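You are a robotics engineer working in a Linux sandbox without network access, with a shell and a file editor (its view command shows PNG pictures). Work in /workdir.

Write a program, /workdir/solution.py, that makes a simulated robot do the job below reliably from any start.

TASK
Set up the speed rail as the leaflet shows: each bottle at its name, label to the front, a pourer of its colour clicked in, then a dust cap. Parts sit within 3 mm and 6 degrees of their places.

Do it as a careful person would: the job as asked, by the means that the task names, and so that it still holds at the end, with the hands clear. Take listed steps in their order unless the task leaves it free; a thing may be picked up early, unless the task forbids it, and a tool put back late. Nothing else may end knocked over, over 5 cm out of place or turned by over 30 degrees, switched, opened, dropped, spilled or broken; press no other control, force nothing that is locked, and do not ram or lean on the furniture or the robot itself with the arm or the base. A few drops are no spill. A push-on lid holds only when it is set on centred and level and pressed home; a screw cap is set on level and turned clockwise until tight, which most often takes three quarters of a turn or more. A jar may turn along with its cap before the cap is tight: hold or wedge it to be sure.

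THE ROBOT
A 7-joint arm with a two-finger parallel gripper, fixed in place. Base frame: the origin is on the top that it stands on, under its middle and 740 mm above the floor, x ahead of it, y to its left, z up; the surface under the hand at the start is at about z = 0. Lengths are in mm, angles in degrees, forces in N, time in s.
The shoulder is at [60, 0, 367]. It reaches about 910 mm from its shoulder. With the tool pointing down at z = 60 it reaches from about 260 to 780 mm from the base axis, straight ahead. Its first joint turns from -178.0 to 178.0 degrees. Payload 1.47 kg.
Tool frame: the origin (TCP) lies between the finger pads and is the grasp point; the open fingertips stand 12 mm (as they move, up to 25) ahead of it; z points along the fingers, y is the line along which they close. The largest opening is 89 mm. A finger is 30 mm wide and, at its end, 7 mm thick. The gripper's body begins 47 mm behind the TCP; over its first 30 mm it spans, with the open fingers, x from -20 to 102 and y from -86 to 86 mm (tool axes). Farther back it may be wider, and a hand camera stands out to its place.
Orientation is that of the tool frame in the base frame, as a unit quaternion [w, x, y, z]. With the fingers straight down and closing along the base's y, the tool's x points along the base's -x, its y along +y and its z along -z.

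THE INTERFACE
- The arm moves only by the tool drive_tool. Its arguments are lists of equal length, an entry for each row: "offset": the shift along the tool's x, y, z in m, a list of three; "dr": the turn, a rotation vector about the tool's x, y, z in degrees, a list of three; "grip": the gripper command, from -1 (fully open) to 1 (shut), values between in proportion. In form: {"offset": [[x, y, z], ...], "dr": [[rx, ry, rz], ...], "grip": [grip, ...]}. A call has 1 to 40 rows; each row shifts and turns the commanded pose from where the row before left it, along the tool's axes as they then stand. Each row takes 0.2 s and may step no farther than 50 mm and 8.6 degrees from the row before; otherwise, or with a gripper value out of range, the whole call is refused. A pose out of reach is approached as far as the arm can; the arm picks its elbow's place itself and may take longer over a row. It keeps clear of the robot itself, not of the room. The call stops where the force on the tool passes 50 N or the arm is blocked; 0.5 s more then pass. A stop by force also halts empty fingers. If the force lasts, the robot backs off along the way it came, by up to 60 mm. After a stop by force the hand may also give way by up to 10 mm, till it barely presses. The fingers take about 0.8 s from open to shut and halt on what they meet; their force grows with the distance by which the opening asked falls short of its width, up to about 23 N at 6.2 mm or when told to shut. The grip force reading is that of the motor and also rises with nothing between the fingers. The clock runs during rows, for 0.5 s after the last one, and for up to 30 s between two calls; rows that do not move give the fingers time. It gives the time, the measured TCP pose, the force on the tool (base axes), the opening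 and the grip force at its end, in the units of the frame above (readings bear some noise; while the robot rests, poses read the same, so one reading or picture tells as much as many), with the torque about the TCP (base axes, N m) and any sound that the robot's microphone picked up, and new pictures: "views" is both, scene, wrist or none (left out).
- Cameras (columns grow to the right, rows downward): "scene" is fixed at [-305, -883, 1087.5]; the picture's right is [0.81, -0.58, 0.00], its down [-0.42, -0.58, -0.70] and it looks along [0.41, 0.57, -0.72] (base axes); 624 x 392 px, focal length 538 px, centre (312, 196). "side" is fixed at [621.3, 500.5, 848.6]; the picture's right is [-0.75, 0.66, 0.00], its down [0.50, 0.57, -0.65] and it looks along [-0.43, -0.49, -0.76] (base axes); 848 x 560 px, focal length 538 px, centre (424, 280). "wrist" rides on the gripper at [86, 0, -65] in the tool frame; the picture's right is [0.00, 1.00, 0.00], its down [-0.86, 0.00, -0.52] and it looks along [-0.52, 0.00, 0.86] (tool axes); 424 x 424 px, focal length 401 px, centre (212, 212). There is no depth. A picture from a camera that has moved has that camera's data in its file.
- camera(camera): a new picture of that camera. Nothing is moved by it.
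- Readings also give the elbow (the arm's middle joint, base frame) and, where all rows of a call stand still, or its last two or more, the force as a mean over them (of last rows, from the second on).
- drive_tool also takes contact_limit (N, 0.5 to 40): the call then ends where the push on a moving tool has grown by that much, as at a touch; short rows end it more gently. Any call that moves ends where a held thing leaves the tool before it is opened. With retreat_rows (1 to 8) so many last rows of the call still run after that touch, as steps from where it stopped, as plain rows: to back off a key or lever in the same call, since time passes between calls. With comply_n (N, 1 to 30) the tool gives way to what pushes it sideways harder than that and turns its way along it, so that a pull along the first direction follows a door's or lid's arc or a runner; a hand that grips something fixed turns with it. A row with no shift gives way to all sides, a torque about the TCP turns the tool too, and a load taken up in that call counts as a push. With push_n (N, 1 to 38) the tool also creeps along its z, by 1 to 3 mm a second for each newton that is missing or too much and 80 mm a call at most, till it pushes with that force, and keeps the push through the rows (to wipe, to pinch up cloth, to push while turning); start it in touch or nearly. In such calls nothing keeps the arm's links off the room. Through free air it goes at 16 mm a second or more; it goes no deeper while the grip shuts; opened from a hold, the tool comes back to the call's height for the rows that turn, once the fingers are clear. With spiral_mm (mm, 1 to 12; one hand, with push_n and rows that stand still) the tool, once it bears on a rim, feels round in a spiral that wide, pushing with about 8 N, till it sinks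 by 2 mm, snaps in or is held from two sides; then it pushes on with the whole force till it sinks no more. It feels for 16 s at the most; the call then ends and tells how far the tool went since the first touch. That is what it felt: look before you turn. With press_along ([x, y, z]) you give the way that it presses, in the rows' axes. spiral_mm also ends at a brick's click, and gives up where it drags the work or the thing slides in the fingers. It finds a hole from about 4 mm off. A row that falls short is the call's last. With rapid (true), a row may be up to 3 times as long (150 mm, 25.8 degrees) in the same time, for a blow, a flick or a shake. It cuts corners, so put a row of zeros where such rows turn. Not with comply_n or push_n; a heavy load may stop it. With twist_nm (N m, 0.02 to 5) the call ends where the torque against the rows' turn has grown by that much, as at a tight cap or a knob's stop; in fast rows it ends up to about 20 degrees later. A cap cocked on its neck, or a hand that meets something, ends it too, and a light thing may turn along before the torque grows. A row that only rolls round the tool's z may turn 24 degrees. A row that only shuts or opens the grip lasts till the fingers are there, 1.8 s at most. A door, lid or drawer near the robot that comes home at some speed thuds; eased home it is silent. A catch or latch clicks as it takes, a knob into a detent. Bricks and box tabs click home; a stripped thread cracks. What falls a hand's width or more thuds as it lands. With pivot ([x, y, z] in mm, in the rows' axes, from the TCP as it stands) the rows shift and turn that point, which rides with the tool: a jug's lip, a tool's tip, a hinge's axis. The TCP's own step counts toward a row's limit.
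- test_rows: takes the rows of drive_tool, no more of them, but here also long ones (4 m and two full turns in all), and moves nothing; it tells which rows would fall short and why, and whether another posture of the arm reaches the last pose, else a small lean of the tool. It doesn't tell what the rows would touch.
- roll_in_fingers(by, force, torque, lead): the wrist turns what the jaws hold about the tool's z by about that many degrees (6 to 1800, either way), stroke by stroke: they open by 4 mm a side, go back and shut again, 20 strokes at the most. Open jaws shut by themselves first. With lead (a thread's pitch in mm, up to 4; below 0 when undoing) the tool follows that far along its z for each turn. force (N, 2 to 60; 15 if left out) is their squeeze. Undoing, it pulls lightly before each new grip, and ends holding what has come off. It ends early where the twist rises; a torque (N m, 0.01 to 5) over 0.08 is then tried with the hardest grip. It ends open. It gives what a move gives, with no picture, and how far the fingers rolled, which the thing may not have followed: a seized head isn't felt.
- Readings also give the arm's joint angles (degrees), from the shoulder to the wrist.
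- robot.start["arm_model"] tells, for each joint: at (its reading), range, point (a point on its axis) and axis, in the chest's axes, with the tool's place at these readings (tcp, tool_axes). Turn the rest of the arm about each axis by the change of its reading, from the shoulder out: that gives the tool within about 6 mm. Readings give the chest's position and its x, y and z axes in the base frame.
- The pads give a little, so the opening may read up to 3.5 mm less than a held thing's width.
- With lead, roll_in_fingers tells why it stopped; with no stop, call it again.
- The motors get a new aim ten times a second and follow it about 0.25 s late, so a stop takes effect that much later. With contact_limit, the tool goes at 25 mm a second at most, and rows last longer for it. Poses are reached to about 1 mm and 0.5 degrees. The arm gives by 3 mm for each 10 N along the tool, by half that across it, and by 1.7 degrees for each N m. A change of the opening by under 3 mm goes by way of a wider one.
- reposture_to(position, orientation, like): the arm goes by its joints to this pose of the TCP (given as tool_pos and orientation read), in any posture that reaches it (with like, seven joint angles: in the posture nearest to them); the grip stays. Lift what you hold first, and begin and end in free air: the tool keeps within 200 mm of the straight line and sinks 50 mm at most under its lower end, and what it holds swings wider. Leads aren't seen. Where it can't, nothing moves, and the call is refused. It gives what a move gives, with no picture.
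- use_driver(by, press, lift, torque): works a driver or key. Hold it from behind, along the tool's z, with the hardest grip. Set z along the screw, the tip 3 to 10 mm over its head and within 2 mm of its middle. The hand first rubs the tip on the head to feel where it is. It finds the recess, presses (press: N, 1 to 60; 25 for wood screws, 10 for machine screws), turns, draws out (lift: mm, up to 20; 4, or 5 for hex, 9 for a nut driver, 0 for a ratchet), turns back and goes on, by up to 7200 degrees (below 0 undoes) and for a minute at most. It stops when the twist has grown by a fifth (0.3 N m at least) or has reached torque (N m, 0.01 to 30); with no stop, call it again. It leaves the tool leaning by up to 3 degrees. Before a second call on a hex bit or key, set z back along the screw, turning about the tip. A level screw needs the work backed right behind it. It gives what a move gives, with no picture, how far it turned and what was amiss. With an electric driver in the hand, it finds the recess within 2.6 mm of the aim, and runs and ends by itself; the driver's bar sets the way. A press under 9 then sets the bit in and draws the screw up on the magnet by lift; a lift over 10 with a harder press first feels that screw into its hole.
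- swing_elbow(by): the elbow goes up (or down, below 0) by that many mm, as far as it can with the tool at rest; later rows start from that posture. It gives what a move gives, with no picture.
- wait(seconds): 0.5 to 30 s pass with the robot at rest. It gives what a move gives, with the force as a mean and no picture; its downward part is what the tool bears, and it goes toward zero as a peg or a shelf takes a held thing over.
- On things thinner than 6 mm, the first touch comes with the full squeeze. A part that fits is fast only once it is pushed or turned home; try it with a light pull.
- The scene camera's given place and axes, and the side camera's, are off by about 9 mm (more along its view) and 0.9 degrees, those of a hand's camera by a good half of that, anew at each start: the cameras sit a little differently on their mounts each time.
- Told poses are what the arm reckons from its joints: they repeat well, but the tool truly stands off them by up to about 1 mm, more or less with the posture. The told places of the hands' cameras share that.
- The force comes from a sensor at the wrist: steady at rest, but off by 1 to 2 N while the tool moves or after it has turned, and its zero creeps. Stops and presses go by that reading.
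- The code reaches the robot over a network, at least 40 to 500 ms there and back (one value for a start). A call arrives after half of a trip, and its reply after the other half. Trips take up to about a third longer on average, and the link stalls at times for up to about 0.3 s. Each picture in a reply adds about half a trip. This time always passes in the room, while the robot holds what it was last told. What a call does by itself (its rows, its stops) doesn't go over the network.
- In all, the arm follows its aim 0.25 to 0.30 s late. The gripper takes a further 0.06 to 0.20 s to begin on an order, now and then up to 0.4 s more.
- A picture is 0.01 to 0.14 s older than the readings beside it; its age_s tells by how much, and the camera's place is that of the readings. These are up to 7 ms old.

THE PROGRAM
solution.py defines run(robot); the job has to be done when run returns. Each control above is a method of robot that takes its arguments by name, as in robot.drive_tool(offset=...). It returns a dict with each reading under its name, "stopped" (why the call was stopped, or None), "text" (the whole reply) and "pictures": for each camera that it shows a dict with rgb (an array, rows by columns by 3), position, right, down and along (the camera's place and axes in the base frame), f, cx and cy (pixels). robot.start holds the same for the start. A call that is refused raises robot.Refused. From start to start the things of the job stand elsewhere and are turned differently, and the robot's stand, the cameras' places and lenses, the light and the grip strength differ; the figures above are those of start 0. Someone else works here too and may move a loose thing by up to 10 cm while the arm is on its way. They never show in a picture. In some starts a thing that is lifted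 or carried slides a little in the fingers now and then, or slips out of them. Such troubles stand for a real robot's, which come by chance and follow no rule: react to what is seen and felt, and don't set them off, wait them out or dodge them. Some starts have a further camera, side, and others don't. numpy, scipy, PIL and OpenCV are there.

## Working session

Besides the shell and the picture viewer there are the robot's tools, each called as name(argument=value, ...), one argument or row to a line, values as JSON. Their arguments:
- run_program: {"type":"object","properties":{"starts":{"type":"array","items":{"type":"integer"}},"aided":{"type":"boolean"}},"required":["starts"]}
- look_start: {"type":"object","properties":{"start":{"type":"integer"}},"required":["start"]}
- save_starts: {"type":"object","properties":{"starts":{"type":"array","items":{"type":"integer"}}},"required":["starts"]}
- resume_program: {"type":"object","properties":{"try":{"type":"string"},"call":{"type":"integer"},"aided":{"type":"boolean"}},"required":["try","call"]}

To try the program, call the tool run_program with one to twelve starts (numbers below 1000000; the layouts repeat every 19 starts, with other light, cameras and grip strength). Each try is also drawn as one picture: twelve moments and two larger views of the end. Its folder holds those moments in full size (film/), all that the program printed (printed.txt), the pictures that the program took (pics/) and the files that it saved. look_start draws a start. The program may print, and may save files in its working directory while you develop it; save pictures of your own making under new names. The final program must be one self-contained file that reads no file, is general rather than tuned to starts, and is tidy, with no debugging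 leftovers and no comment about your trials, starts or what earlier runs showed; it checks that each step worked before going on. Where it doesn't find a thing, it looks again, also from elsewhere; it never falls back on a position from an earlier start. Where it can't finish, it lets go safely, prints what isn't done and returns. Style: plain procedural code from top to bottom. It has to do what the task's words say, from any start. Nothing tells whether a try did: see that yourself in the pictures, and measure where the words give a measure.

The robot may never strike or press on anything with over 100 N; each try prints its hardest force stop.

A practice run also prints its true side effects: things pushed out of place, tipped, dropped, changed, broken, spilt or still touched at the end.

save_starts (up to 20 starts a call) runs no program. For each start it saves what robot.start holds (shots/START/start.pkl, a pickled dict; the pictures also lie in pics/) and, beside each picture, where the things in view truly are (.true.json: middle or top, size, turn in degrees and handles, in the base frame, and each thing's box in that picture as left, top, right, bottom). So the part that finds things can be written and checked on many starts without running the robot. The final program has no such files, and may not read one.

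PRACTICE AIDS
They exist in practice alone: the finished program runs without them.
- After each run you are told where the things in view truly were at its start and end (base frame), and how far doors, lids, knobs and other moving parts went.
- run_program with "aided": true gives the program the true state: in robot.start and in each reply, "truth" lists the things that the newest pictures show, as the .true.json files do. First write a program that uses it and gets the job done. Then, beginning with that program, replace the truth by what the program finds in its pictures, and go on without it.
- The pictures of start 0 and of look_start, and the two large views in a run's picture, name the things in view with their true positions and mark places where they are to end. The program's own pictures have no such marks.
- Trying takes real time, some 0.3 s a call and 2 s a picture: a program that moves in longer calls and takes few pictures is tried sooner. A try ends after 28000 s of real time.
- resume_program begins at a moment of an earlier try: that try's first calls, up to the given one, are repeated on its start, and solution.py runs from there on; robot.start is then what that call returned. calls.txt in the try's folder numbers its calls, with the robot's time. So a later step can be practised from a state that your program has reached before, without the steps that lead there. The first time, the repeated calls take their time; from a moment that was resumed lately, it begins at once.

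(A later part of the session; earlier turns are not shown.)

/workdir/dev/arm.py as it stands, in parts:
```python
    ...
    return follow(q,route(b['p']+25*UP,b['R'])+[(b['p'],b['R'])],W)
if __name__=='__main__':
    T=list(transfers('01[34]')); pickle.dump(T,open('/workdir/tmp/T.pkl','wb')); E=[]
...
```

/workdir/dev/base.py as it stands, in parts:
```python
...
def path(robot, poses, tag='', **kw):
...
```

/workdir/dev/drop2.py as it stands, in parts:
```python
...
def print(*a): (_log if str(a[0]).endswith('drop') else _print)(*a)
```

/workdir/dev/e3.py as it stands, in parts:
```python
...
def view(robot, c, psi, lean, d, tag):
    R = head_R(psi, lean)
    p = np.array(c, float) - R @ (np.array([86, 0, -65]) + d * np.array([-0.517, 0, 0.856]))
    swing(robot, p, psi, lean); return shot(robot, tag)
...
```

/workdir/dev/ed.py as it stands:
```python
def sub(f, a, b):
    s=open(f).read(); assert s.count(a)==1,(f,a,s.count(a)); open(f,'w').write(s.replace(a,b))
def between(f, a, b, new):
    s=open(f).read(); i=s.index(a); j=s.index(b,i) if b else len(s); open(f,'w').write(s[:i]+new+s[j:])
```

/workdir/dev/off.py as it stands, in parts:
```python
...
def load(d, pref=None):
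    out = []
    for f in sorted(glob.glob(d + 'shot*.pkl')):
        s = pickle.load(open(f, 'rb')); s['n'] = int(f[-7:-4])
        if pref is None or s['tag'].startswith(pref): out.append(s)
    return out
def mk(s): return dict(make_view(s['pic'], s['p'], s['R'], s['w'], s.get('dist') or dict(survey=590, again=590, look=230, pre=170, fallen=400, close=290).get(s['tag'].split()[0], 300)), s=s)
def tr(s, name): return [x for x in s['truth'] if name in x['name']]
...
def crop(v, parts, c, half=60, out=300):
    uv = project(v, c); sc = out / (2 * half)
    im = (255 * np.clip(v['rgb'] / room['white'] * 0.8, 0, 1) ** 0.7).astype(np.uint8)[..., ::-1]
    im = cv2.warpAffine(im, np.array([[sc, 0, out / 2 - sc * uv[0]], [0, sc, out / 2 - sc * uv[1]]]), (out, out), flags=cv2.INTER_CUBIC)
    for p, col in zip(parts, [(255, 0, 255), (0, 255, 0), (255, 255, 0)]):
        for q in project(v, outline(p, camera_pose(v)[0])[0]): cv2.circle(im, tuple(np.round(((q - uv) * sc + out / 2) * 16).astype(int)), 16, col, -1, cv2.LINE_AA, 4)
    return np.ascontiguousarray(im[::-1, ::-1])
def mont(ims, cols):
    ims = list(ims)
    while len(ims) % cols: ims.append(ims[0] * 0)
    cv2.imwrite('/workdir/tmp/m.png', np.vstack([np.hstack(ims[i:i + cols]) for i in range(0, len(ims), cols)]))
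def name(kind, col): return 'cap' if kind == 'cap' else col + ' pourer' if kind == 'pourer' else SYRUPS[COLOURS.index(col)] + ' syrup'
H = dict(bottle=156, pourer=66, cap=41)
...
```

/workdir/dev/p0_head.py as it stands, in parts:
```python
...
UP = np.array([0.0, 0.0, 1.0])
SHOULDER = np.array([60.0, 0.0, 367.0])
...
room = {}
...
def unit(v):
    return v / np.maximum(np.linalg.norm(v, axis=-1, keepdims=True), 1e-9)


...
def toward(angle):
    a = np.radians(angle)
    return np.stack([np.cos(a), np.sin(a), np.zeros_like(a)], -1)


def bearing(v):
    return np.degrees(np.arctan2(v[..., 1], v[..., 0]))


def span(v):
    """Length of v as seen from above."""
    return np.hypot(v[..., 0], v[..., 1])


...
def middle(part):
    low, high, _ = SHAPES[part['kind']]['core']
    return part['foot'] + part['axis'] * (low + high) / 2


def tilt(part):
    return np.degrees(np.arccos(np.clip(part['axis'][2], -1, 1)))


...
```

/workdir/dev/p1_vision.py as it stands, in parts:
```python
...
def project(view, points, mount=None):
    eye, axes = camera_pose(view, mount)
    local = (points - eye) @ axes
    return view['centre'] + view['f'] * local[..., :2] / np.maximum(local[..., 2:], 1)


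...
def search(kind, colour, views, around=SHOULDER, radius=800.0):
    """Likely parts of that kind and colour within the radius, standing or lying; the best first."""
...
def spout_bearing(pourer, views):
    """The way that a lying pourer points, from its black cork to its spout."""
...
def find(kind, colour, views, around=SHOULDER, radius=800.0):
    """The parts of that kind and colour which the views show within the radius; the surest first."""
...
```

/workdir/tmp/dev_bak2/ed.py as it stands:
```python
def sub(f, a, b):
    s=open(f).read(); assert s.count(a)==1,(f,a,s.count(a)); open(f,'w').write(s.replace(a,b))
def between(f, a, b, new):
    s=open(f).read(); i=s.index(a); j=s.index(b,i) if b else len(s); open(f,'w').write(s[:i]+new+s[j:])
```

View /workdir/runs/023_start102/film.png

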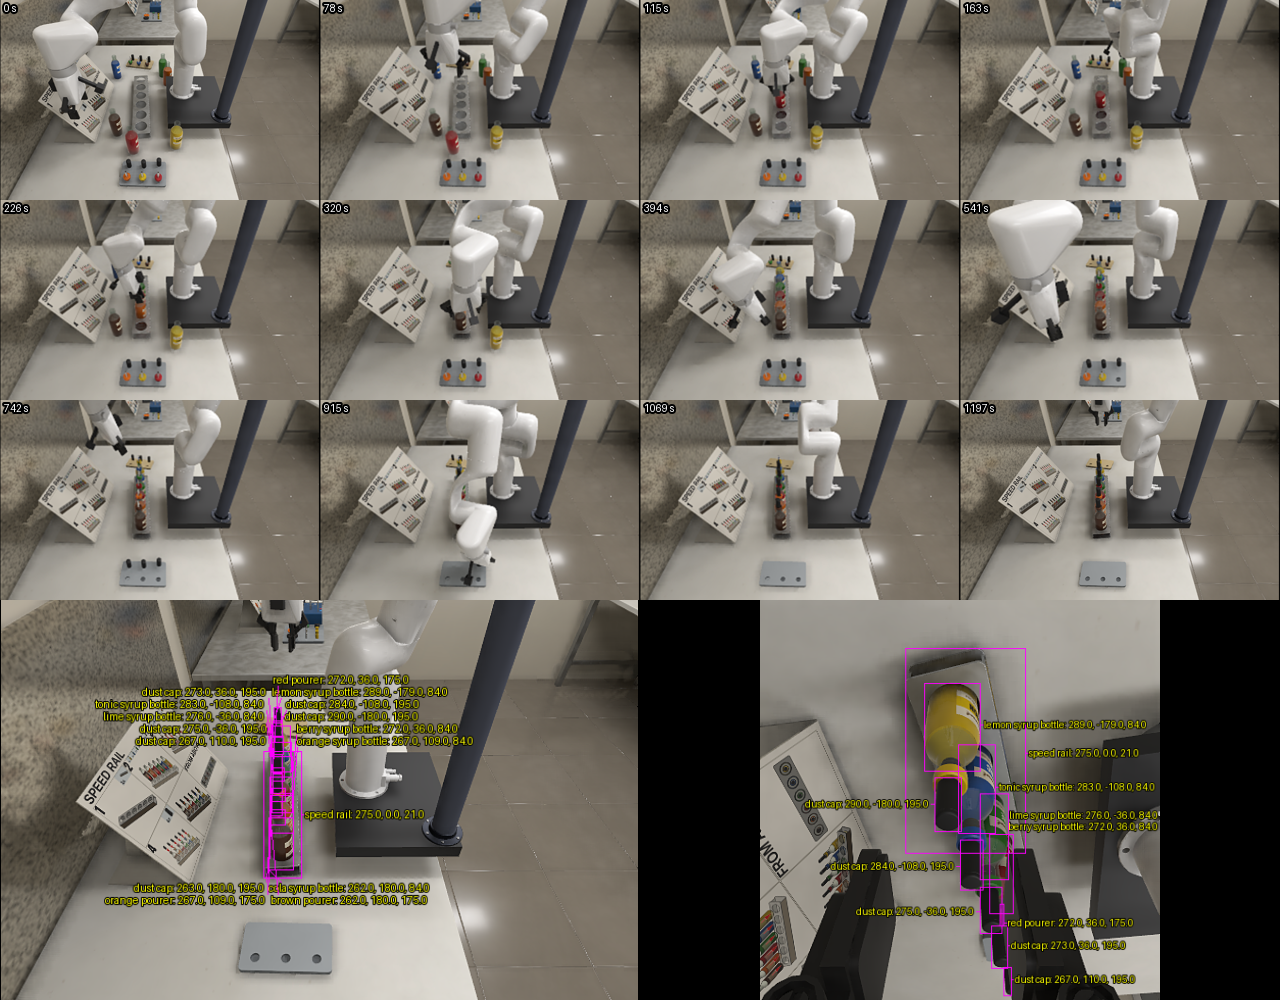

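```bash
cd /workdir && sed -n 112,204p runs/022_start50/log.txt | cut -c1-260
```

```text
  708 c399 > fit_part [, bottle, 4]
  722 c408 locate [, bottle, 4] -> [blue bottle [412.3, -298.9, 0.7] t0 b0 s0.88/0.82, [v83, v84]]
  722 c408 read_label [, blue bottle [412.3, -298.9, 0.7] t0 b0 s0.88/0.82, [v83, v84]] -> True
  722 c408 plan_transfer [blue bottle [412.3, -298.9, 0.7] t0 b0 s0.88/0.82, 4] -> [[[412.3, -298.9, 159.7], h-133/l18], 26.5, -0.8]
  732 c414   refine pick_up [v85] blue bottle [412.5, -299.6, 0.7] t0 b0 s0.81/0.80 moved [0.2, -0.7, -0.0]
  745 c421   ! [261.7, -218.1, 349.3] off 1.4 [-38, -22, -1, 133, -9, 83, -28] [0.0, -0.1, -0.2] w 35.3  thud 
  745 c421 INJECT bottle [261.7, -218.1, 349.3]
  745 c421 tonic bottle: drop
  748 c424   refine is_seen [v86] blue bottle [251.2, -208.6, 4.5] t0 b0 s0.00/0.03 moved [0.1, -0.0, -1.5]
  751 c427   refine is_seen [v87] blue bottle [251.0, -208.3, 6.5] t0 b0 s0.00/0.09 moved [-0.2, 0.2, 0.5]
  756 c430   refine is_seen [v88] blue bottle [251.5, -208.4, 5.3] t0 b0 s0.00/0.31 moved [0.3, 0.2, -0.7]
  756 c430 is_seen [, blue bottle [251.2, -208.6, 6.0] t0 b0 s0.00/0.00, 4] -> False
  756 c430 > survey [, 0]
  762 c434   CROSS False [[-95.2, -41.4, -2.0, 130.8, -1.7, 62.7, 1.4], [186.5, -347.7, 520.0], h-70/l-28, [-95.2, -41.4, -2.0, 130.8, -1.7, 62.7, 1.4]]
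  777 c448 parts [blue bottle [328.7, -225.0, 25.4] t93 b-2 s0.87/0.81, yellow bottle [179.0, 180.1, -2.1] t0 b0 s0.75/0.74, brown pourer [169.1, -467.8, 2.6] t0 b0 s0.83/0.81, orange pourer [375.5, 324.4, 2.2] t0 b0 s0.89/0.91, red pourer [255.2, 313.0, 1.0] 
  808 c455 locate [, bottle, 4] -> [blue bottle [329.1, -226.2, 27.9] t92 b-2 s0.80/0.80, [v97, v98]]
  808 c455 plan_rearranging [blue bottle [329.1, -226.2, 27.9] t92 b-2 s0.80/0.80] -> [[[374.6, -228.1, 31.1], h-2/l15], 51, 0.0, False]
  814 c458   refine pick_up [v99] blue bottle [329.5, -226.0, 27.8] t92 b-2 s0.68/0.78 moved [0.4, 0.2, -0.0]
  821 c461 > set_down [, [390.3, -401.3, 32.5], h-140/l15]
  834 c466   ! [389.8, -402.0, 31.4] off 6.0 [-49, 41, -5, 111, 35, 33, 55] [0.4, 0.0, -3.5] w 50.9 stopped in row 16: the force on the tool changed by as much as was ask  
  837 c468 let_go [] -> blue bottle [424.7, -372.5, 27.5] t92 b-140 s0.80/0.83
  846 c475 locate [, bottle, 4] -> [blue bottle [340.1, -444.9, 25.8] t90 b40 s0.84/0.63, [v100, v101]]
  846 c475 plan_rearranging [blue bottle [340.1, -444.9, 25.8] t90 b40 s0.84/0.63] -> [[[395.0, -398.2, 32.3], h-140/l-38], 51, 0.0, True]
  860 c482   refine pick_up [v102] blue bottle [340.7, -444.6, 25.8] t90 b40 s0.49/0.96 moved [0.6, 0.4, 0.0]
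  868 c485 > set_down [, [384.0, -405.1, 71.8], h50/l52]
  879 c490   ! [386.9, -410.6, 113.0] off 17.3 [-40, 39, 8, 108, -66, 66, -34] [-3.0, 0.1, 27.9] w 50.9   
  879 c490 > straighten_arm []
  882 c491   ! [351.8, -368.8, 264.8] off 16.9 [-53, 16, 13, 107, -25, 75, -43] [0.0, 0.2, -4.2] w 50.9   
  892 c496   ! [388.0, -408.7, 111.0] off 15.1 [-33, 39, 0, 109, -62, 61, -36] [-2.7, 0.9, 25.5] w 50.9   
  892 c496 PRINT tonic bottle: the arm did not get to its goal
  894 c497   ! [383.4, -404.5, 156.4] off 15.9 [-33, 31, 0, 112, -60, 63, -40] [-0.1, 0.1, -3.9] w 50.9   
  894 c497 > set_down [, [394.9, -398.0, 32.0], h-139/l-38]
  910 c504   ! [396.5, -397.6, 32.9] off 8.1 [-30, 47, -7, 104, -44, 48, 139] [0.1, -0.1, -4.0] w 50.9 stopped in row 15: the force on the tool changed by as much as was ask  
  913 c506 let_go [] -> blue bottle [341.9, -444.3, 26.6] t90 b41 s0.78/0.75
  915 c508 > survey [, 0]
  922 c512   CROSS False [[-95.5, -41.6, -1.6, 131.0, -1.6, 62.5, 1.2], [186.5, -347.7, 520.0], h-70/l-28, [-95.5, -41.6, -1.6, 131.0, -1.6, 62.5, 1.2]]
  937 c526 parts [blue bottle [431.1, -367.4, 24.8] t92 b-140 s0.88/0.82, yellow bottle [180.0, 180.1, -0.8] t0 b0 s0.75/0.70, brown pourer [169.1, -467.8, 2.8] t0 b0 s0.85/0.87, orange pourer [375.7, 324.3, 3.1] t0 b0 s0.89/0.90, red pourer [256.1, 312.8, 2.4
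  967 c534 locate [, bottle, 4] -> [blue bottle [345.2, -440.0, 25.4] t90 b40 s0.84/0.63, [v111, v112]]
  967 c534 plan_rearranging [blue bottle [345.2, -440.0, 25.4] t90 b40 s0.84/0.63] -> [[[400.4, -393.6, 32.0], h-140/l-38], 51, 0.0, True]
  975 c538   refine pick_up [v113] blue bottle [345.5, -440.0, 25.4] t90 b40 s0.48/0.95 moved [0.2, 0.1, 0.0]
  982 c541 > set_down [, [64.8, -317.5, 72.6], h160/l52]
  994 c547   ! [63.2, -322.2, 107.7] off 11.2 [-107, 16, -10, 151, 75, 57, 14] [3.2, 0.3, 27.2] w 50.9   
  996 c548   ! [63.5, -322.6, 104.2] off 28.5 [-106, 16, -10, 151, 76, 56, 13] [0.1, 0.0, -4.2] w 50.4 stopped in row 3: the force on the tool changed by as much as was aske  
  998 c550 let_go [] -> blue bottle [69.8, -326.1, 31.6] t1 b88 s0.79/0.75
 1009 c558 > survey [, 0]
 1013 c561   CROSS False [[-100.5, -41.2, 1.2, 130.8, 1.9, 62.6, -1.9], [186.5, -347.7, 520.0], h-70/l-28, [-100.5, -41.2, 1.2, 130.8, 1.9, 62.6, -1.9]]
 1027 c575 parts [yellow bottle [179.5, 180.7, -0.3] t0 b0 s0.75/0.62, brown pourer [169.0, -467.6, 3.3] t0 b0 s0.86/0.80, orange pourer [375.8, 324.6, 3.0] t0 b0 s0.88/0.85, red pourer [256.0, 313.3, 1.4] t0 b0 s0.92/0.77, green pourer [287.5, -527.9, -0.2] t
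 1027 c575 > survey [, 1]
 1060 c591 parts [yellow bottle [179.3, 179.5, -1.5] t0 b0 s0.92/0.75, brown pourer [168.6, -467.6, 2.2] t0 b0 s0.83/0.83, orange pourer [375.2, 324.2, 3.7] t0 b0 s0.86/0.88, red pourer [255.7, 312.9, 3.8] t0 b0 s0.79/0.87, green pourer [287.5, -527.8, 0.8] t0
 1060 c591 > survey [, 2]
 1095 c607 parts [blue bottle [66.3, -314.9, 3.6] t0 b0 s0.61/0.64, brown pourer [168.8, -467.9, 2.3] t0 b0 s0.85/0.79, orange pourer [375.5, 324.1, 1.3] t0 b0 s0.91/0.90, red pourer [255.5, 313.2, 3.2] t0 b0 s0.87/0.89, green pourer [287.5, -527.8, -0.9] t0 b
 1118 c614 locate [, bottle, 4] -> [None, []]
 1118 c614 PRINT tonic bottle: the hand can't find it
 1118 c614 > fit_part [, bottle, 5]
 1118 c614 > survey [, 0]
 1121 c617   CROSS False [[-91.3, -41.3, -4.2, 130.6, -4.6, 62.9, 4.0], [186.5, -347.7, 520.0], h-70/l-28, [-91.3, -41.3, -4.2, 130.6, -4.6, 62.9, 4.0]]
 1136 c631 parts [yellow bottle [179.5, 181.0, -0.2] t0 b0 s0.75/0.71, brown pourer [168.7, -467.8, 2.4] t0 b0 s0.85/0.86, orange pourer [375.6, 324.6, 3.4] t0 b0 s0.89/0.93, red pourer [255.9, 313.4, 2.3] t0 b0 s0.92/0.90, green pourer [271.8, -510.7, 14.0] t
 1161 c638 locate [, bottle, 5] -> [yellow bottle [179.9, 180.4, 0.2] t0 b0 s0.87/0.82, [v150, v151]]
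 1161 c638 read_label [, yellow bottle [179.9, 180.4, 0.2] t0 b0 s0.87/0.82, [v150, v151]] -> True
 1161 c638 plan_transfer [yellow bottle [179.9, 180.4, 0.2] t0 b0 s0.87/0.82, 5] -> [[[179.9, 180.4, 159.2], h-21/l18], 26.5, 11.2]
 1169 c643   refine pick_up [v152] yellow bottle [180.4, 181.0, 0.2] t0 b0 s0.73/0.93 moved [0.4, 0.6, 0.0]
 1190 c655   refine hover [v153] yellow bottle [249.6, -279.8, 55.7] t0 b-20 s0.80/0.89 moved [-0.7, 0.2, -0.2]
 1194 c658   ! [250.2, -281.5, 201.3] off 40.4 [-45, -5, -2, 145, -19, 51, -44] [0.1, 0.2, -3.1] w 25.7 stopped in row 5: the force on the tool changed by as much as was aske  
 1211 c659   ! [255.6, -284.7, 200.9] off 6.3 [-44, -4, -3, 144, -19, 51, -44] [-0.8, 0.9, 2.8] w 25.7   
 1212 c660   ! [254.6, -284.4, 200.8] off 40.3 [-44, -4, -3, 144, -19, 51, -44] [-0.3, 0.1, -2.5] w 25.7 stopped in row 3: the force on the tool changed by as much as was aske  
 1212 c660 lower_to [, -5, 6] -> False
 1215 c663   refine hover [v154] yellow bottle [250.5, -281.3, 56.2] t0 b-173 s0.80/0.89 moved [0.2, 0.2, 0.7]
 1219 c666   ! [250.5, -281.3, 200.7] off 41.2 [-43, -5, -3, 145, -20, 51, -44] [0.2, 0.3, -2.8] w 25.7 stopped in row 5: the force on the tool changed by as much as was aske  
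 1236 c667   ! [247.8, -286.2, 200.0] off 5.6 [-43, -5, -4, 145, -20, 51, -44] [0.6, 0.3, 3.0] w 25.7   
 1237 c668   ! [246.6, -285.7, 199.9] off 40.1 [-43, -5, -5, 145, -20, 51, -44] [-0.4, 0.6, -1.8] w 25.7 stopped in row 2: the force on the tool changed by as much as was aske  
 1237 c668 lower_to [, -5, 6] -> False
 1240 c671   refine hover [v155] yellow bottle [254.5, -280.7, 57.2] t2 b-171 s0.86/0.93 moved [4.0, 0.7, 0.7]
 1244 c674   ! [251.2, -280.6, 200.1] off 40.3 [-42, -4, -4, 144, -21, 53, -43] [-0.3, 0.2, -2.6] w 25.7 stopped in row 5: the force on the tool changed by as much as was aske  
 1261 c675   ! [248.2, -280.7, 163.9] off 36.3 [-42, 0, -5, 145, -23, 46, -40] [0.0, 0.4, -2.8] w 25.7 stopped in row 3: it sank and bears again, or is held from two sides;   
 1262 c676   ! [248.2, -280.9, 163.9] off 4.7 [-42, 0, -5, 145, -23, 46, -40] [-0.1, 0.1, -3.0] w 25.7 stopped in row 2: the force on the tool changed by as much as was aske  
 1262 c676 lower_to [, -5, 6] -> True
 1265 c678 let_go [] -> yellow bottle [245.4, -280.3, 5.7] t1 b-10 s0.86/0.93
 1265 c679   refine is_seen [v156] yellow bottle [249.7, -280.6, 9.6] t0 b0 s0.80/0.56 moved [-0.5, -0.1, 3.6]
 1265 c679 is_seen [, yellow bottle [250.2, -280.5, 6.0] t0 b0 s0.86/0.93, 5] -> True
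 1272 c684   refine read_label [v157] yellow bottle [245.5, -281.8, 6.0] t0 b0 s0.74/0.79 moved [-4.7, -1.3, -0.0]
 1272 c684 read_label [, yellow bottle [245.5, -281.8, 6.0] t0 b0 s0.74/0.79, []] -> True
 1272 c684 > fit_part [, bottle, 4]
 1272 c684 > survey [, 0]
 1278 c688   CROSS False [[-95.5, -41.7, -1.8, 131.1, -1.5, 62.4, 1.1], [186.5, -347.7, 520.0], h-70/l-28, [-95.5, -41.7, -1.8, 131.1, -1.5, 62.4, 1.1]]
 1292 c702 parts [brown pourer [168.6, -467.5, 3.1] t0 b0 s0.83/0.84, orange pourer [375.7, 324.2, 2.3] t0 b0 s0.89/0.93, red pourer [256.0, 312.8, 1.5] t0 b0 s0.91/0.89, green pourer [287.1, -527.7, -0.4] t0 b0 s0.76/0.65, blue pourer [181.1, -484.1, 23.3] t8
 1292 c702 > survey [, 1]
 1326 c718 parts [brown pourer [168.7, -467.7, 4.3] t0 b0 s0.84/0.85, orange pourer [375.3, 323.9, 3.5] t0 b0 s0.86/0.86, red pourer [255.4, 312.6, 3.5] t0 b0 s0.79/0.88, green pourer [286.9, -527.8, 2.1] t0 b0 s0.69/0.73, blue pourer [180.9, -483.5, 25.5] t89
 1326 c718 > survey [, 2]
 1358 c734 parts [brown pourer [168.8, -467.7, 9.4] t0 b0 s0.88/0.80, orange pourer [375.9, 323.9, 1.5] t0 b0 s0.91/0.90, red pourer [255.6, 313.1, 3.4] t0 b0 s0.87/0.87, green pourer [287.9, -527.9, -1.6] t0 b0 s0.72/0.74, blue pourer [181.0, -483.7, 24.6] t8
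 1358 c734 locate [, bottle, 4] -> [None, []]
 1358 c734 PRINT tonic bottle: the hand can't find it
 1358 c734 > fit_part [, pourer, 1]
 1378 c740 locate [, pourer, 1] -> [orange pourer [375.9, 324.9, 4.6] t0 b0 s0.70/0.95, [v182, v183]]
```

```bash
cd /workdir && cat dev/off.py dev/shots.py && python dev/shots.py 022_start50 3 1 100 101 102 111 112 113
```

```text
import numpy as np, pickle, glob, cv2, sys, time, os
exec(''.join(open(f).read() for f in sorted(glob.glob('/workdir/dev/p[0-9]_*.py'))))
RUNS = sorted(glob.glob('/workdir/runs/00[89]_*/')); DROPS = sorted(glob.glob('/workdir/runs/010_*/'))
np.set_printoptions(suppress=True, linewidth=200, precision=2)
def load(d, pref=None):
    out = []
    for f in sorted(glob.glob(d + 'shot*.pkl')):
        s = pickle.load(open(f, 'rb')); s['n'] = int(f[-7:-4])
        if pref is None or s['tag'].startswith(pref): out.append(s)
    return out
def mk(s): return dict(make_view(s['pic'], s['p'], s['R'], s['w'], s.get('dist') or dict(survey=590, again=590, look=230, pre=170, fallen=400, close=290).get(s['tag'].split()[0], 300)), s=s)
def tr(s, name): return [x for x in s['truth'] if name in x['name']]
def setup(d): room.update(pickle.load(open('/workdir/tmp/R.pkl', 'rb'))[d])
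def crop(v, parts, c, half=60, out=300):
    uv = project(v, c); sc = out / (2 * half)
    im = (255 * np.clip(v['rgb'] / room['white'] * 0.8, 0, 1) ** 0.7).astype(np.uint8)[..., ::-1]
    im = cv2.warpAffine(im, np.array([[sc, 0, out / 2 - sc * uv[0]], [0, sc, out / 2 - sc * uv[1]]]), (out, out), flags=cv2.INTER_CUBIC)
    for p, col in zip(parts, [(255, 0, 255), (0, 255, 0), (255, 255, 0)]):
        for q in project(v, outline(p, camera_pose(v)[0])[0]): cv2.circle(im, tuple(np.round(((q - uv) * sc + out / 2) * 16).astype(int)), 16, col, -1, cv2.LINE_AA, 4)
    return np.ascontiguousarray(im[::-1, ::-1])
def mont(ims, cols):
    ims = list(ims)
    while len(ims) % cols: ims.append(ims[0] * 0)
    cv2.imwrite('/workdir/tmp/m.png', np.vstack([np.hstack(ims[i:i + cols]) for i in range(0, len(ims), cols)]))
def name(kind, col): return 'cap' if kind == 'cap' else col + ' pourer' if kind == 'pourer' else SYRUPS[COLOURS.index(col)] + ' syrup'
H = dict(bottle=156, pourer=66, cap=41)
def tpart(t, kind, col): return dict(kind=kind, colour=col, foot=np.array(t['centre']) - UP * H[kind] / 2, axis=UP)
import sys, glob, pickle, numpy as np, cv2
# usage: shots.py rundir cols scale [numbers...]
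d, cols, sc = sys.argv[1], int(sys.argv[2]), float(sys.argv[3])
d = sorted(glob.glob('runs/*/'))[-1] if d == 'last' else glob.glob('runs/%s*/' % d)[0]
fs = [d + 'shot%03d.pkl' % int(n) for n in sys.argv[4:]] or sorted(glob.glob(d + 'shot*.pkl'))
ims = []
for f in fs:
    s = pickle.load(open(f, 'rb')); c = s['pic']; im = c['rgb'][..., ::-1]
    if im.shape[0] != 424:
        v = s['p'] - c['position']; z = v @ c['along']; u0 = int(c['cx'] + c['f'] * (v @ c['right']) / z); v0 = int(c['cy'] + c['f'] * (v @ c['down']) / z)
        im = cv2.resize(cv2.getRectSubPix(np.ascontiguousarray(im), (160, 160), (u0, v0)), (424, 424), interpolation=cv2.INTER_CUBIC)
    else:
        im = np.clip(im * (215 / np.percentile(im, 97)), 0, 255).astype(np.uint8)[::-1, ::-1]
    im = cv2.resize(np.ascontiguousarray(im), None, fx=sc, fy=sc, interpolation=cv2.INTER_CUBIC if sc > 1 else cv2.INTER_AREA)
    cv2.putText(im, f[-7:-4] + ' ' + s['tag'], (3, 14), 0, 0.5, (0, 255, 255), 1); ims.append(im)
while len(ims) % cols: ims.append(np.zeros_like(ims[0]))
cv2.imwrite('tmp/m.png', np.vstack([np.hstack(ims[r:r + cols]) for r in range(0, len(ims), cols)]))
```

View /workdir/tmp/m.png

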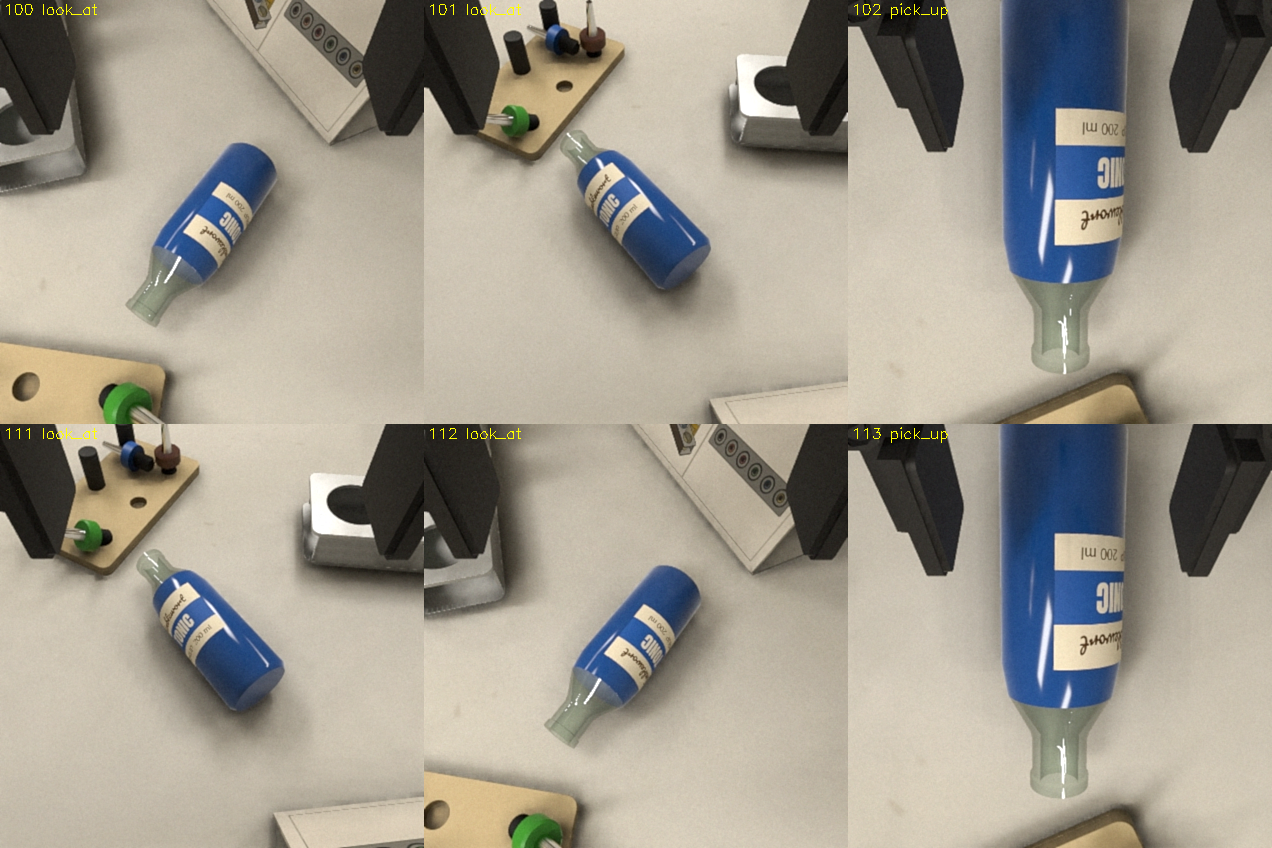

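```bash
cd /workdir/dev && cat > t40.py <<'E'
from off import *
d='/workdir/runs/022_start50/'
S=[pickle.load(open(d+'shot%03d.pkl'%n,'rb')) for n in (100,101)]
room.update(S[0]['room']); V=[mk(s) for s in S]
g=[p for p in room['loose'] if p['colour']=='blue' and p['kind']=='bottle'][0]
print(middle(g))
for p in search('bottle','blue',V,middle(g),130): print('guess',middle(p),bearing(p['axis']),tilt(p),p['score'])
_s=settle
def settle(part,views,slack=5):
    r=_s(part,views,slack); print('  settle',middle(part),round(bearing(part['axis'])),'->',middle(r),round(bearing(r['axis'])),round(tilt(r)),'%.2f %.2f'%(r['score'],r['support'])); return r
import off; off.settle=settle
for p in find('bottle','blue',V,middle(g),130): print(middle(p),bearing(p['axis']),p['score'],p['support'])
E
python t40.py; sed -n 286,312p ../runs/022_start50/log.txt | cut -c1-250
```

```text
[ 379.72 -410.53   25.38]
guess [ 385.72 -404.53   27.  ] 40.0 90.0 0.85033756
guess [ 385.72 -420.53   62.  ] 0.0 0.0 0.3985627
guess [ 337.72 -444.53   27.  ] 40.0 90.0 0.33026344
guess [ 417.72 -356.53   27.  ] 59.99999999999999 90.0 0.3031401
  settle [ 385.72 -404.53   27.  ] 40 -> [ 385.05 -406.68   26.05] 40 90 0.84 0.63
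  settle [ 385.72 -404.53   27.  ] -140 -> [ 382.87 -409.04   25.73] -139 88 0.84 0.59
  settle [ 385.72 -420.53   62.  ] 0 -> [ 373.1  -431.29   65.89] 0 0 0.32 0.19
  settle [ 337.72 -444.53   27.  ] 40 -> [ 351.51 -437.32   27.33] 42 88 0.41 0.31
  settle [ 337.72 -444.53   27.  ] -140 -> [ 347.06 -438.99   26.63] -142 94 0.37 0.33
  settle [ 417.72 -356.53   27.  ] 60 -> [ 421.56 -360.31   23.32] 60 89 0.30 0.19
  settle [ 417.72 -356.53   27.  ] -120 -> [ 430.45 -366.7    29.92] -126 89 0.21 0.29
[ 385.05 -406.68   26.05] 40.435063554187494 0.8375081 0.63258755
 1866 c1028 lower_to [, 7, 4] -> True
 1869 c1029   ! [273.6, 80.3, 166.6] off 3.0 [11, 24, 0, 126, 9, 90, 5] [0.2, -0.4, 0.8] w 27.1 stopped in row 6: the force on the tool changed by as much as was aske snap 
 1869 c1029 press_home [] -> True
 1872 c1031 let_go [] -> brown pourer [253.9, 80.7, 142.0] t0 b28 s0.00/0.98
 1872 c1032   refine is_seen [v250] brown pourer [253.7, 81.3, 142.2] t0 b0 s0.87/0.86 moved [-0.2, 0.7, 0.2]
 1872 c1032 is_seen [, brown pourer [253.9, 80.6, 142.0] t0 b0 s0.00/0.98, 0] -> True
 1872 c1032 > fit_part [, pourer, 3]
 1886 c1040 locate [, pourer, 3] -> [green pourer [297.6, -549.8, 27.3] t92 b115 s0.87/0.47, [v251, v252]]
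 1886 c1040 plan_transfer [green pourer [297.6, -549.8, 27.3] t92 b115 s0.87/0.47, 3] -> None
 1886 c1040 plan_rearranging [green pourer [297.6, -549.8, 27.3] t92 b115 s0.87/0.47] -> [[[282.3, -520.6, 37.7], h25/l8], 66, 0.0, False]
 1893 c1044   refine pick_up [v253] green pourer [297.8, -550.1, 27.3] t92 b115 s0.67/0.35 moved [0.1, -0.2, -0.0]
 1893 c1044 PRINT lime pourer: the pourer is no longer where it was
 1903 c1052 locate [, pourer, 3] -> [green pourer [297.5, -550.1, 27.2] t93 b115 s0.88/0.47, [v254, v255]]
 1903 c1052 plan_transfer [green pourer [297.5, -550.1, 27.2] t93 b115 s0.88/0.47, 3] -> None
 1903 c1052 plan_rearranging [green pourer [297.5, -550.1, 27.2] t93 b115 s0.88/0.47] -> [[[282.0, -520.9, 37.4], h25/l8], 66, 0.0, False]
 1913 c1057   refine pick_up [v256] green pourer [299.1, -552.0, 27.2] t93 b115 s0.71/0.43 moved [1.6, -2.0, 0.0]
 1913 c1057 PRINT lime pourer: the pourer is no longer where it was
 1922 c1065 locate [, pourer, 3] -> [green pourer [298.4, -549.9, 26.4] t91 b116 s0.87/0.46, [v257, v258]]
 1922 c1065 plan_transfer [green pourer [298.4, -549.9, 26.4] t91 b116 s0.87/0.46, 3] -> None
 1922 c1065 plan_rearranging [green pourer [298.4, -549.9, 26.4] t91 b116 s0.87/0.46] -> [[[282.5, -520.9, 37.7], h26/l8], 66, 0.0, False]
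 1932 c1070   refine pick_up [v259] green pourer [299.0, -550.8, 26.4] t91 b116 s0.69/0.38 moved [0.6, -0.9, 0.0]
 1932 c1070 PRINT lime pourer: the pourer is no longer where it was
 1942 c1078 locate [, pourer, 3] -> [green pourer [298.4, -550.8, 28.7] t92 b115 s0.88/0.48, [v260, v261]]
 1942 c1078 plan_transfer [green pourer [298.4, -550.8, 28.7] t92 b115 s0.88/0.48, 3] -> None
 1942 c1078 plan_rearranging [green pourer [298.4, -550.8, 28.7] t92 b115 s0.88/0.48] -> [[[287.6, -527.8, 42.6], h-65/l-0], 27.5, 0.0, False]
 1948 c1081   refine pick_up [v262] green pourer [299.0, -551.6, 28.7] t92 b115 s0.75/0.48 moved [0.6, -0.8, 0.0]
 1948 c1081 PRINT lime pourer: the pourer is no longer where it was
```

```bash
cd /workdir/dev && cat t15.py; ls ../runs | head -80 | tr '\n' ' '; du -sh ../runs; python - <<'E'
import pickle
s=pickle.load(open('/workdir/runs/022_start50/shot100.pkl','rb'))
for t in s['truth']: print(t)
E
```

```text
from off import *
# replay of the close looks of locate: merits of what find gives
import re
res={}; ims=[]
for d in sorted(glob.glob('/workdir/runs/%s*/'%sys.argv[1])):
    if d.endswith(('012_start19/','012_start24/')): continue
    sh=load(d); room.update(sh[-1]['room'])
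    for a,b in zip(sh,sh[1:]):
        if a['tag']==b['tag']=='look_at' and a['n']>13:
            vs=[mk(a),mk(b)]
            for g in a['room']['loose']:
                if all(np.abs(project(v,middle(g),np.zeros(6))-212).max()<8 for v in vs):
                    f=find(g['kind'],g['colour'],vs,middle(g),40)
                    if not f or merit(f[0])<0.58 and g['kind']!='bottle':
                        print('LOW',d,a['n'],g['kind'],g['colour'],[(round(p['score'],2),round(p['support'],2)) for p in f]); ims+=[crop(v,f[:1],middle(g),70,220) for v in vs]
                    if not f: continue
                    p=min(f,key=lambda p:span(middle(p)-middle(g)))
                    res.setdefault((g['kind'],g['colour']),[]).append([merit(p),p['score'],p['support'],merit(g)])
for k in sorted(res): a=np.array(res[k]); print(k,len(a),'min',a.min(0),'med',np.median(a,0))
if ims: mont(ims,6)
002_start1 003_start0 004_start0 005_start1 006_start1 007_start1 008_start0 008_start11 008_start2 008_start8 009_start12 009_start13 009_start14 009_start16 009_start17 009_start4 009_start6 010_start0 010_start3 010_start7 010_start9 011_start0 011_start1 012_start19 012_start21 012_start22 012_start24 012_start30 012_start31 012_start32 012_start35 013_start0 013_start19 013_start21 013_start24 013_start32 013_start35 013_start43 013_start48 014_start19 014_start41 014_start42 014_start44 014_start45 014_start47 015_start44 016_start44 017_start19 017_start41 017_start42 017_start44 017_start45 017_start48 018_start42 019_start45 020_start19 021_start41 022_start50 022_start51 022_start52 022_start53 023_start100 023_start101 023_start102 023_start103 6.0G	../runs
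{'name': 'speed rail', 'centre': [249.0, -101.0, 21.0], 'size': [444.0, 84.0, 42.0], 'yaw': -92.0, 'tilt': 0, 'foot_top_z': [0.0, 42.0]}
{'name': 'cola syrup bottle', 'centre': [253.0, 80.0, 84.0], 'size': [52.0, 52.0, 156.0], 'yaw': -91.0, 'tilt': 0, 'foot_top_z': [6.0, 162.0]}
{'name': 'dust cap', 'centre': [145.0, -515.0, 33.0], 'size': [19.0, 19.0, 41.0], 'yaw': -115.0, 'tilt': 0, 'foot_top_z': [12.0, 53.0]}
{'name': 'orange syrup bottle', 'centre': [253.0, 7.0, 84.0], 'size': [52.0, 52.0, 156.0], 'yaw': -91.0, 'tilt': 0, 'foot_top_z': [6.0, 162.0]}
{'name': 'dust cap', 'centre': [260.0, 259.0, 33.0], 'size': [19.0, 19.0, 41.0], 'yaw': -85.0, 'tilt': 0, 'foot_top_z': [12.0, 53.0]}
{'name': 'berry syrup bottle', 'centre': [251.0, -64.0, 84.0], 'size': [52.0, 52.0, 156.0], 'yaw': -90.0, 'tilt': 0, 'foot_top_z': [6.0, 162.0]}
{'name': 'dust cap', 'centre': [320.0, 265.0, 33.0], 'size': [19.0, 19.0, 41.0], 'yaw': -85.0, 'tilt': 0, 'foot_top_z': [12.0, 53.0]}
{'name': 'lime syrup bottle', 'centre': [249.0, -137.0, 84.0], 'size': [52.0, 52.0, 156.0], 'yaw': -92.0, 'tilt': 0, 'foot_top_z': [6.0, 162.0]}
{'name': 'dust cap', 'centre': [200.0, -540.0, 33.0], 'size': [19.0, 19.0, 41.0], 'yaw': -115.0, 'tilt': 0, 'foot_top_z': [12.0, 53.0]}
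{'name': 'tonic syrup bottle', 'centre': [365.0, -421.0, 24.0], 'size': [52.0, 52.0, 156.0], 'yaw': 133.0, 'tilt': 92, 'foot_top_z': [-14.0, 62.0]}
{'name': 'dust cap', 'centre': [265.0, -573.0, 33.0], 'size': [19.0, 19.0, 41.0], 'yaw': 130.0, 'tilt': 0, 'foot_top_z': [12.0, 53.0]}
{'name': 'lemon syrup bottle', 'centre': [180.0, 180.0, 78.0], 'size': [52.0, 52.0, 156.0], 'yaw': -124.0, 'tilt': 0, 'foot_top_z': [0.0, 156.0]}
{'name': 'dust cap', 'centre': [380.0, 270.0, 33.0], 'size': [19.0, 19.0, 41.0], 'yaw': -85.0, 'tilt': 0, 'foot_top_z': [12.0, 53.0]}
{'name': 'brown pourer', 'centre': [168.0, -467.0, 37.0], 'size': [28.0, 28.0, 66.0], 'yaw': 155.0, 'tilt': 0, 'foot_top_z': [4.0, 70.0]}
{'name': 'orange pourer', 'centre': [375.0, 323.0, 37.0], 'size': [28.0, 28.0, 66.0], 'yaw': -175.0, 'tilt': 0, 'foot_top_z': [4.0, 70.0]}
{'name': 'red pourer', 'centre': [255.0, 312.0, 37.0], 'size': [28.0, 28.0, 66.0], 'yaw': -175.0, 'tilt': 0, 'foot_top_z': [4.0, 70.0]}
```

```bash
cd /workdir/dev && cat > t41.py <<'E'
from off import *
import re
# regression on all close looks of lying parts: error of find against truth
def cases(kinds):
    for d in sorted(glob.glob('/workdir/runs/0[12]*_*/')):
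        if not os.path.exists(d+'log.txt') or d.split('/')[-2][:3]<'013': continue
        last=None
        for line in open(d+'log.txt'):
            m=re.search(r'locate \[, (\w+), \d\] -> \[(\w+) \w+ \[(.*?)\] t(\d+) .*\[v(\d+), v(\d+)',line)
            if m and int(m[4])>30 and m[1] in kinds:
                S=[pickle.load(open(d+'shot%03d.pkl'%int(n),'rb')) for n in m.groups()[4:]]
                foot=np.array(eval('['+m[3]+']'))
                T=[t for t in tr(S[0],name(m[1],m[2]))] if S[0]['truth'] else []
                t=min(T,key=lambda t:span(np.array(t['centre'])-foot),default=None)
                key=(m[1],m[2],tuple(np.round(foot/8)))
                if key==last: continue
                last=key
                yield d.split('/')[-2],int(m[5]),m[1],m[2],S,foot,t
if __name__=='__main__':
  ims=[]
  for d,n,kind,col,S,foot,t in cases(sys.argv[1:]):
    room.update(trays=[]); room.update(S[0]['room']); V=[mk(s) for s in S]
    g=min([p for p in room['loose'] if (p['kind'],p['colour'])==(kind,col)],key=lambda p:span(middle(p)-foot))
    f=find(kind,col,V,middle(g),130)
    p=min(f,key=lambda p:span(middle(p)-middle(g)),default=None)
    if p is None: print(d,n,kind,col,'NONE'); continue
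    c=p['foot']+p['axis']*H[kind]/2
    e=c-np.array(t['centre']) if t else np.zeros(3)
    bad=np.linalg.norm(e)>4 or p['support']<0.6
    print(d,n,col,kind,'t%.0f/%s'%(tilt(p),t and t['tilt']),'%.2f %.2f'%(p['score'],p['support']),e if t else '','BAD'*int(bad))
    if bad: ims+=[crop(v,[p],middle(p),110 if kind=='bottle' else 70,220) for v in V]
  if ims: mont(ims,6)
E
time python t41.py bottle
```

```text
013_start0 41 yellow bottle t91/91 0.88 0.91 [ 0.15 -0.01 -0.62] 
013_start0 44 yellow bottle t91/91 0.87 0.83 [-0.35  0.77  0.45] 
013_start19 51 yellow bottle t90/91 0.89 0.90 [ 0.56  0.01 -0.85] 
013_start19 54 yellow bottle t91/91 0.88 0.86 [0.77 0.13 0.46] 
013_start35 41 yellow bottle t92/91 0.82 0.84 [ 0.05 -0.73  0.15] 
014_start19 40 yellow bottle t90/91 0.89 0.91 [ 0.66 -0.3  -0.7 ] 
014_start19 51 yellow bottle t91/91 0.88 0.90 [ 0.64 -0.47  0.12] 
014_start19 54 yellow bottle t92/91 0.84 0.81 [0.93 0.94 0.08] 
014_start19 67 yellow bottle t92/91 0.89 0.80 [1.25 1.2  0.51] 
014_start42 36 blue bottle t92/92 0.88 0.86 [-0.06 -0.12 -0.14] 
014_start42 39 blue bottle t92/92 0.87 0.87 [ 0.39 -0.35  0.44] 
014_start42 50 blue bottle t92/92 0.86 0.95 [ 0.17 -0.69  0.19] 
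014_start42 53 blue bottle t92/92 0.86 0.94 [ 0.62 -0.74  0.8 ] 
014_start42 56 blue bottle t92/92 0.86 0.92 [ 0.85 -0.81  0.32] 
014_start42 59 blue bottle t92/92 0.93 0.91 [ 1.53 -1.54  1.71] 
014_start42 62 blue bottle t92/92 0.86 0.89 [ 1.06 -0.5   1.02] 
014_start45 52 yellow bottle t91/91 0.91 0.62 [ 25.07 -34.57   0.6 ] BAD
014_start45 55 yellow bottle t91/91 0.88 0.85 [-0.5   0.18  0.22] 
014_start45 66 yellow bottle t92/92 0.86 0.88 [-0.76  0.14  0.44] 
014_start45 69 yellow bottle t92/92 0.85 0.88 [0.16 0.95 0.49] 
017_start19 47 yellow bottle t90/91 0.89 0.91 [ 0.65 -0.11 -0.58] 
017_start19 50 yellow bottle t91/91 0.88 0.80 [0.7  0.45 0.14] 
017_start41 64 orange bottle t92/91 0.87 0.72 [-0.    0.   -0.24] 
017_start42 51 yellow bottle t87/92 0.81 0.54 [ 7.22 -3.69  2.95] BAD
017_start42 70 yellow bottle t92/92 0.83 0.86 [ 1.3  -0.55  0.02] 
017_start44 33 orange bottle t90/90 0.92 0.82 [ 0.29  0.3  -0.16] 
017_start45 91 yellow bottle t92/91 0.93 0.78 [-0.3  -0.03 -0.39] 
017_start45 94 yellow bottle t92/91 0.87 0.86 [-1.2   0.73  0.92] 
022_start50 25 orange bottle t91/90 0.63 0.67 [ 1.85 -0.04  0.64] 
022_start50 27 orange bottle t91/91 0.81 0.74 [0.83 0.29 1.21] 
022_start50 41 orange bottle t90/90 0.72 0.61 [ 1.1  -0.84  1.39] 
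022_start50 44 orange bottle t91/91 0.85 0.85 [ 0.17 -1.99  1.94] 
022_start50 72 green bottle t83/83 0.73 0.73 [ 1.58  0.41 -0.42] 
022_start50 97 blue bottle t92/92 0.80 0.80 [ 0.97 -0.38  1.23] 
022_start50 100 blue bottle t90/92 0.84 0.63 [34.51 26.65  2.14] BAD
022_start50 111 blue bottle t90/92 0.84 0.63 [34.95 27.17  1.87] BAD
022_start51 31 green bottle t90/92 0.85 0.59 [22.15 37.81  0.64] BAD
022_start51 33 green bottle t92/92 0.69 0.74 [ 0.13  0.65 -0.3 ] 
022_start51 74 blue bottle t92/91 0.83 0.85 [-0.28  0.15  0.3 ] 
022_start52 136 yellow bottle t92/91 0.87 0.87 [-0.15  0.13  0.17] 
022_start53 26 blue bottle t92/91 0.89 0.78 [ 0.77 -0.87  0.15] 
022_start53 29 blue bottle t92/91 0.86 0.86 [ 0.28 -0.02  0.31] 
022_start53 61 red bottle t92/92 0.79 0.83 [ 0.64  0.   -0.15] 
022_start53 64 red bottle t92/92 0.87 0.86 [-0.47  0.04  0.26] 
real	0m30.517s
user	0m30.081s
sys	0m0.364s
```

```bash
cd /workdir/dev && python - <<'E'
from ed import *
between('p1_vision.py','def find(kind','    found = []\n    for part in sorted(parts', '''def variants(guess, views):
    """The poses from which to refine a rough guess, which doesn't tell which way a lying part points."""
    axes, slides = [guess['axis']], [0]
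    if tilt(guess) > 30 and guess['kind'] == 'bottle':
        axes, slides = [guess['axis'], -guess['axis']], [-10, -5, 0, 5, 10]
    if tilt(guess) > 30 and guess['kind'] == 'pourer':
        ahead = spout_bearing(guess, views)
        axes = [unit(toward(ahead + skew) + rise * UP) for rise in (0, 0.36) for skew in (-8, 0, 8)]
    half = np.linalg.norm(middle(guess) - guess['foot'])
    return [dict(guess, foot=middle(guess) + (slide - half) * axis, axis=axis) for axis in axes for slide in slides]


def find(kind, colour, views, around=SHOULDER, radius=800.0):
    """The parts of that kind and colour which the views show within the radius; the surest first."""
    parts = []
    for guess in search(kind, colour, views, around, radius):
        near = sorted(views, key=lambda view: np.linalg.norm(project(view, middle(guess)) - view['centre']))[:3]
        parts += [settle(part, near, 15 if kind == 'bottle' else 5) for part in variants(guess, near)]
''')
E
time python t41.py bottle | grep -v "0\.[89][0-9] \[.*\] $"
```

```text
017_start41 64 orange bottle t92/91 0.87 0.78 [-0.23 -0.04 -0.29] 
017_start42 51 yellow bottle t83/92 0.84 0.58 [ 8.03 -4.97  5.93] BAD
017_start45 91 yellow bottle t92/91 0.93 0.78 [-0.3  -0.03 -0.39] 
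022_start50 25 orange bottle t91/90 0.63 0.67 [ 1.85 -0.04  0.64] 
022_start50 27 orange bottle t91/91 0.81 0.74 [0.83 0.29 1.21] 
022_start50 41 orange bottle t90/90 0.72 0.61 [ 1.1  -0.84  1.38] 
022_start51 31 green bottle t93/92 0.80 0.77 [ 0.46  0.29 -0.51] 
022_start51 33 green bottle t92/92 0.69 0.74 [-0.05  0.78 -0.38] 
real	1m53.895s
user	1m53.921s
sys	0m0.303s
```

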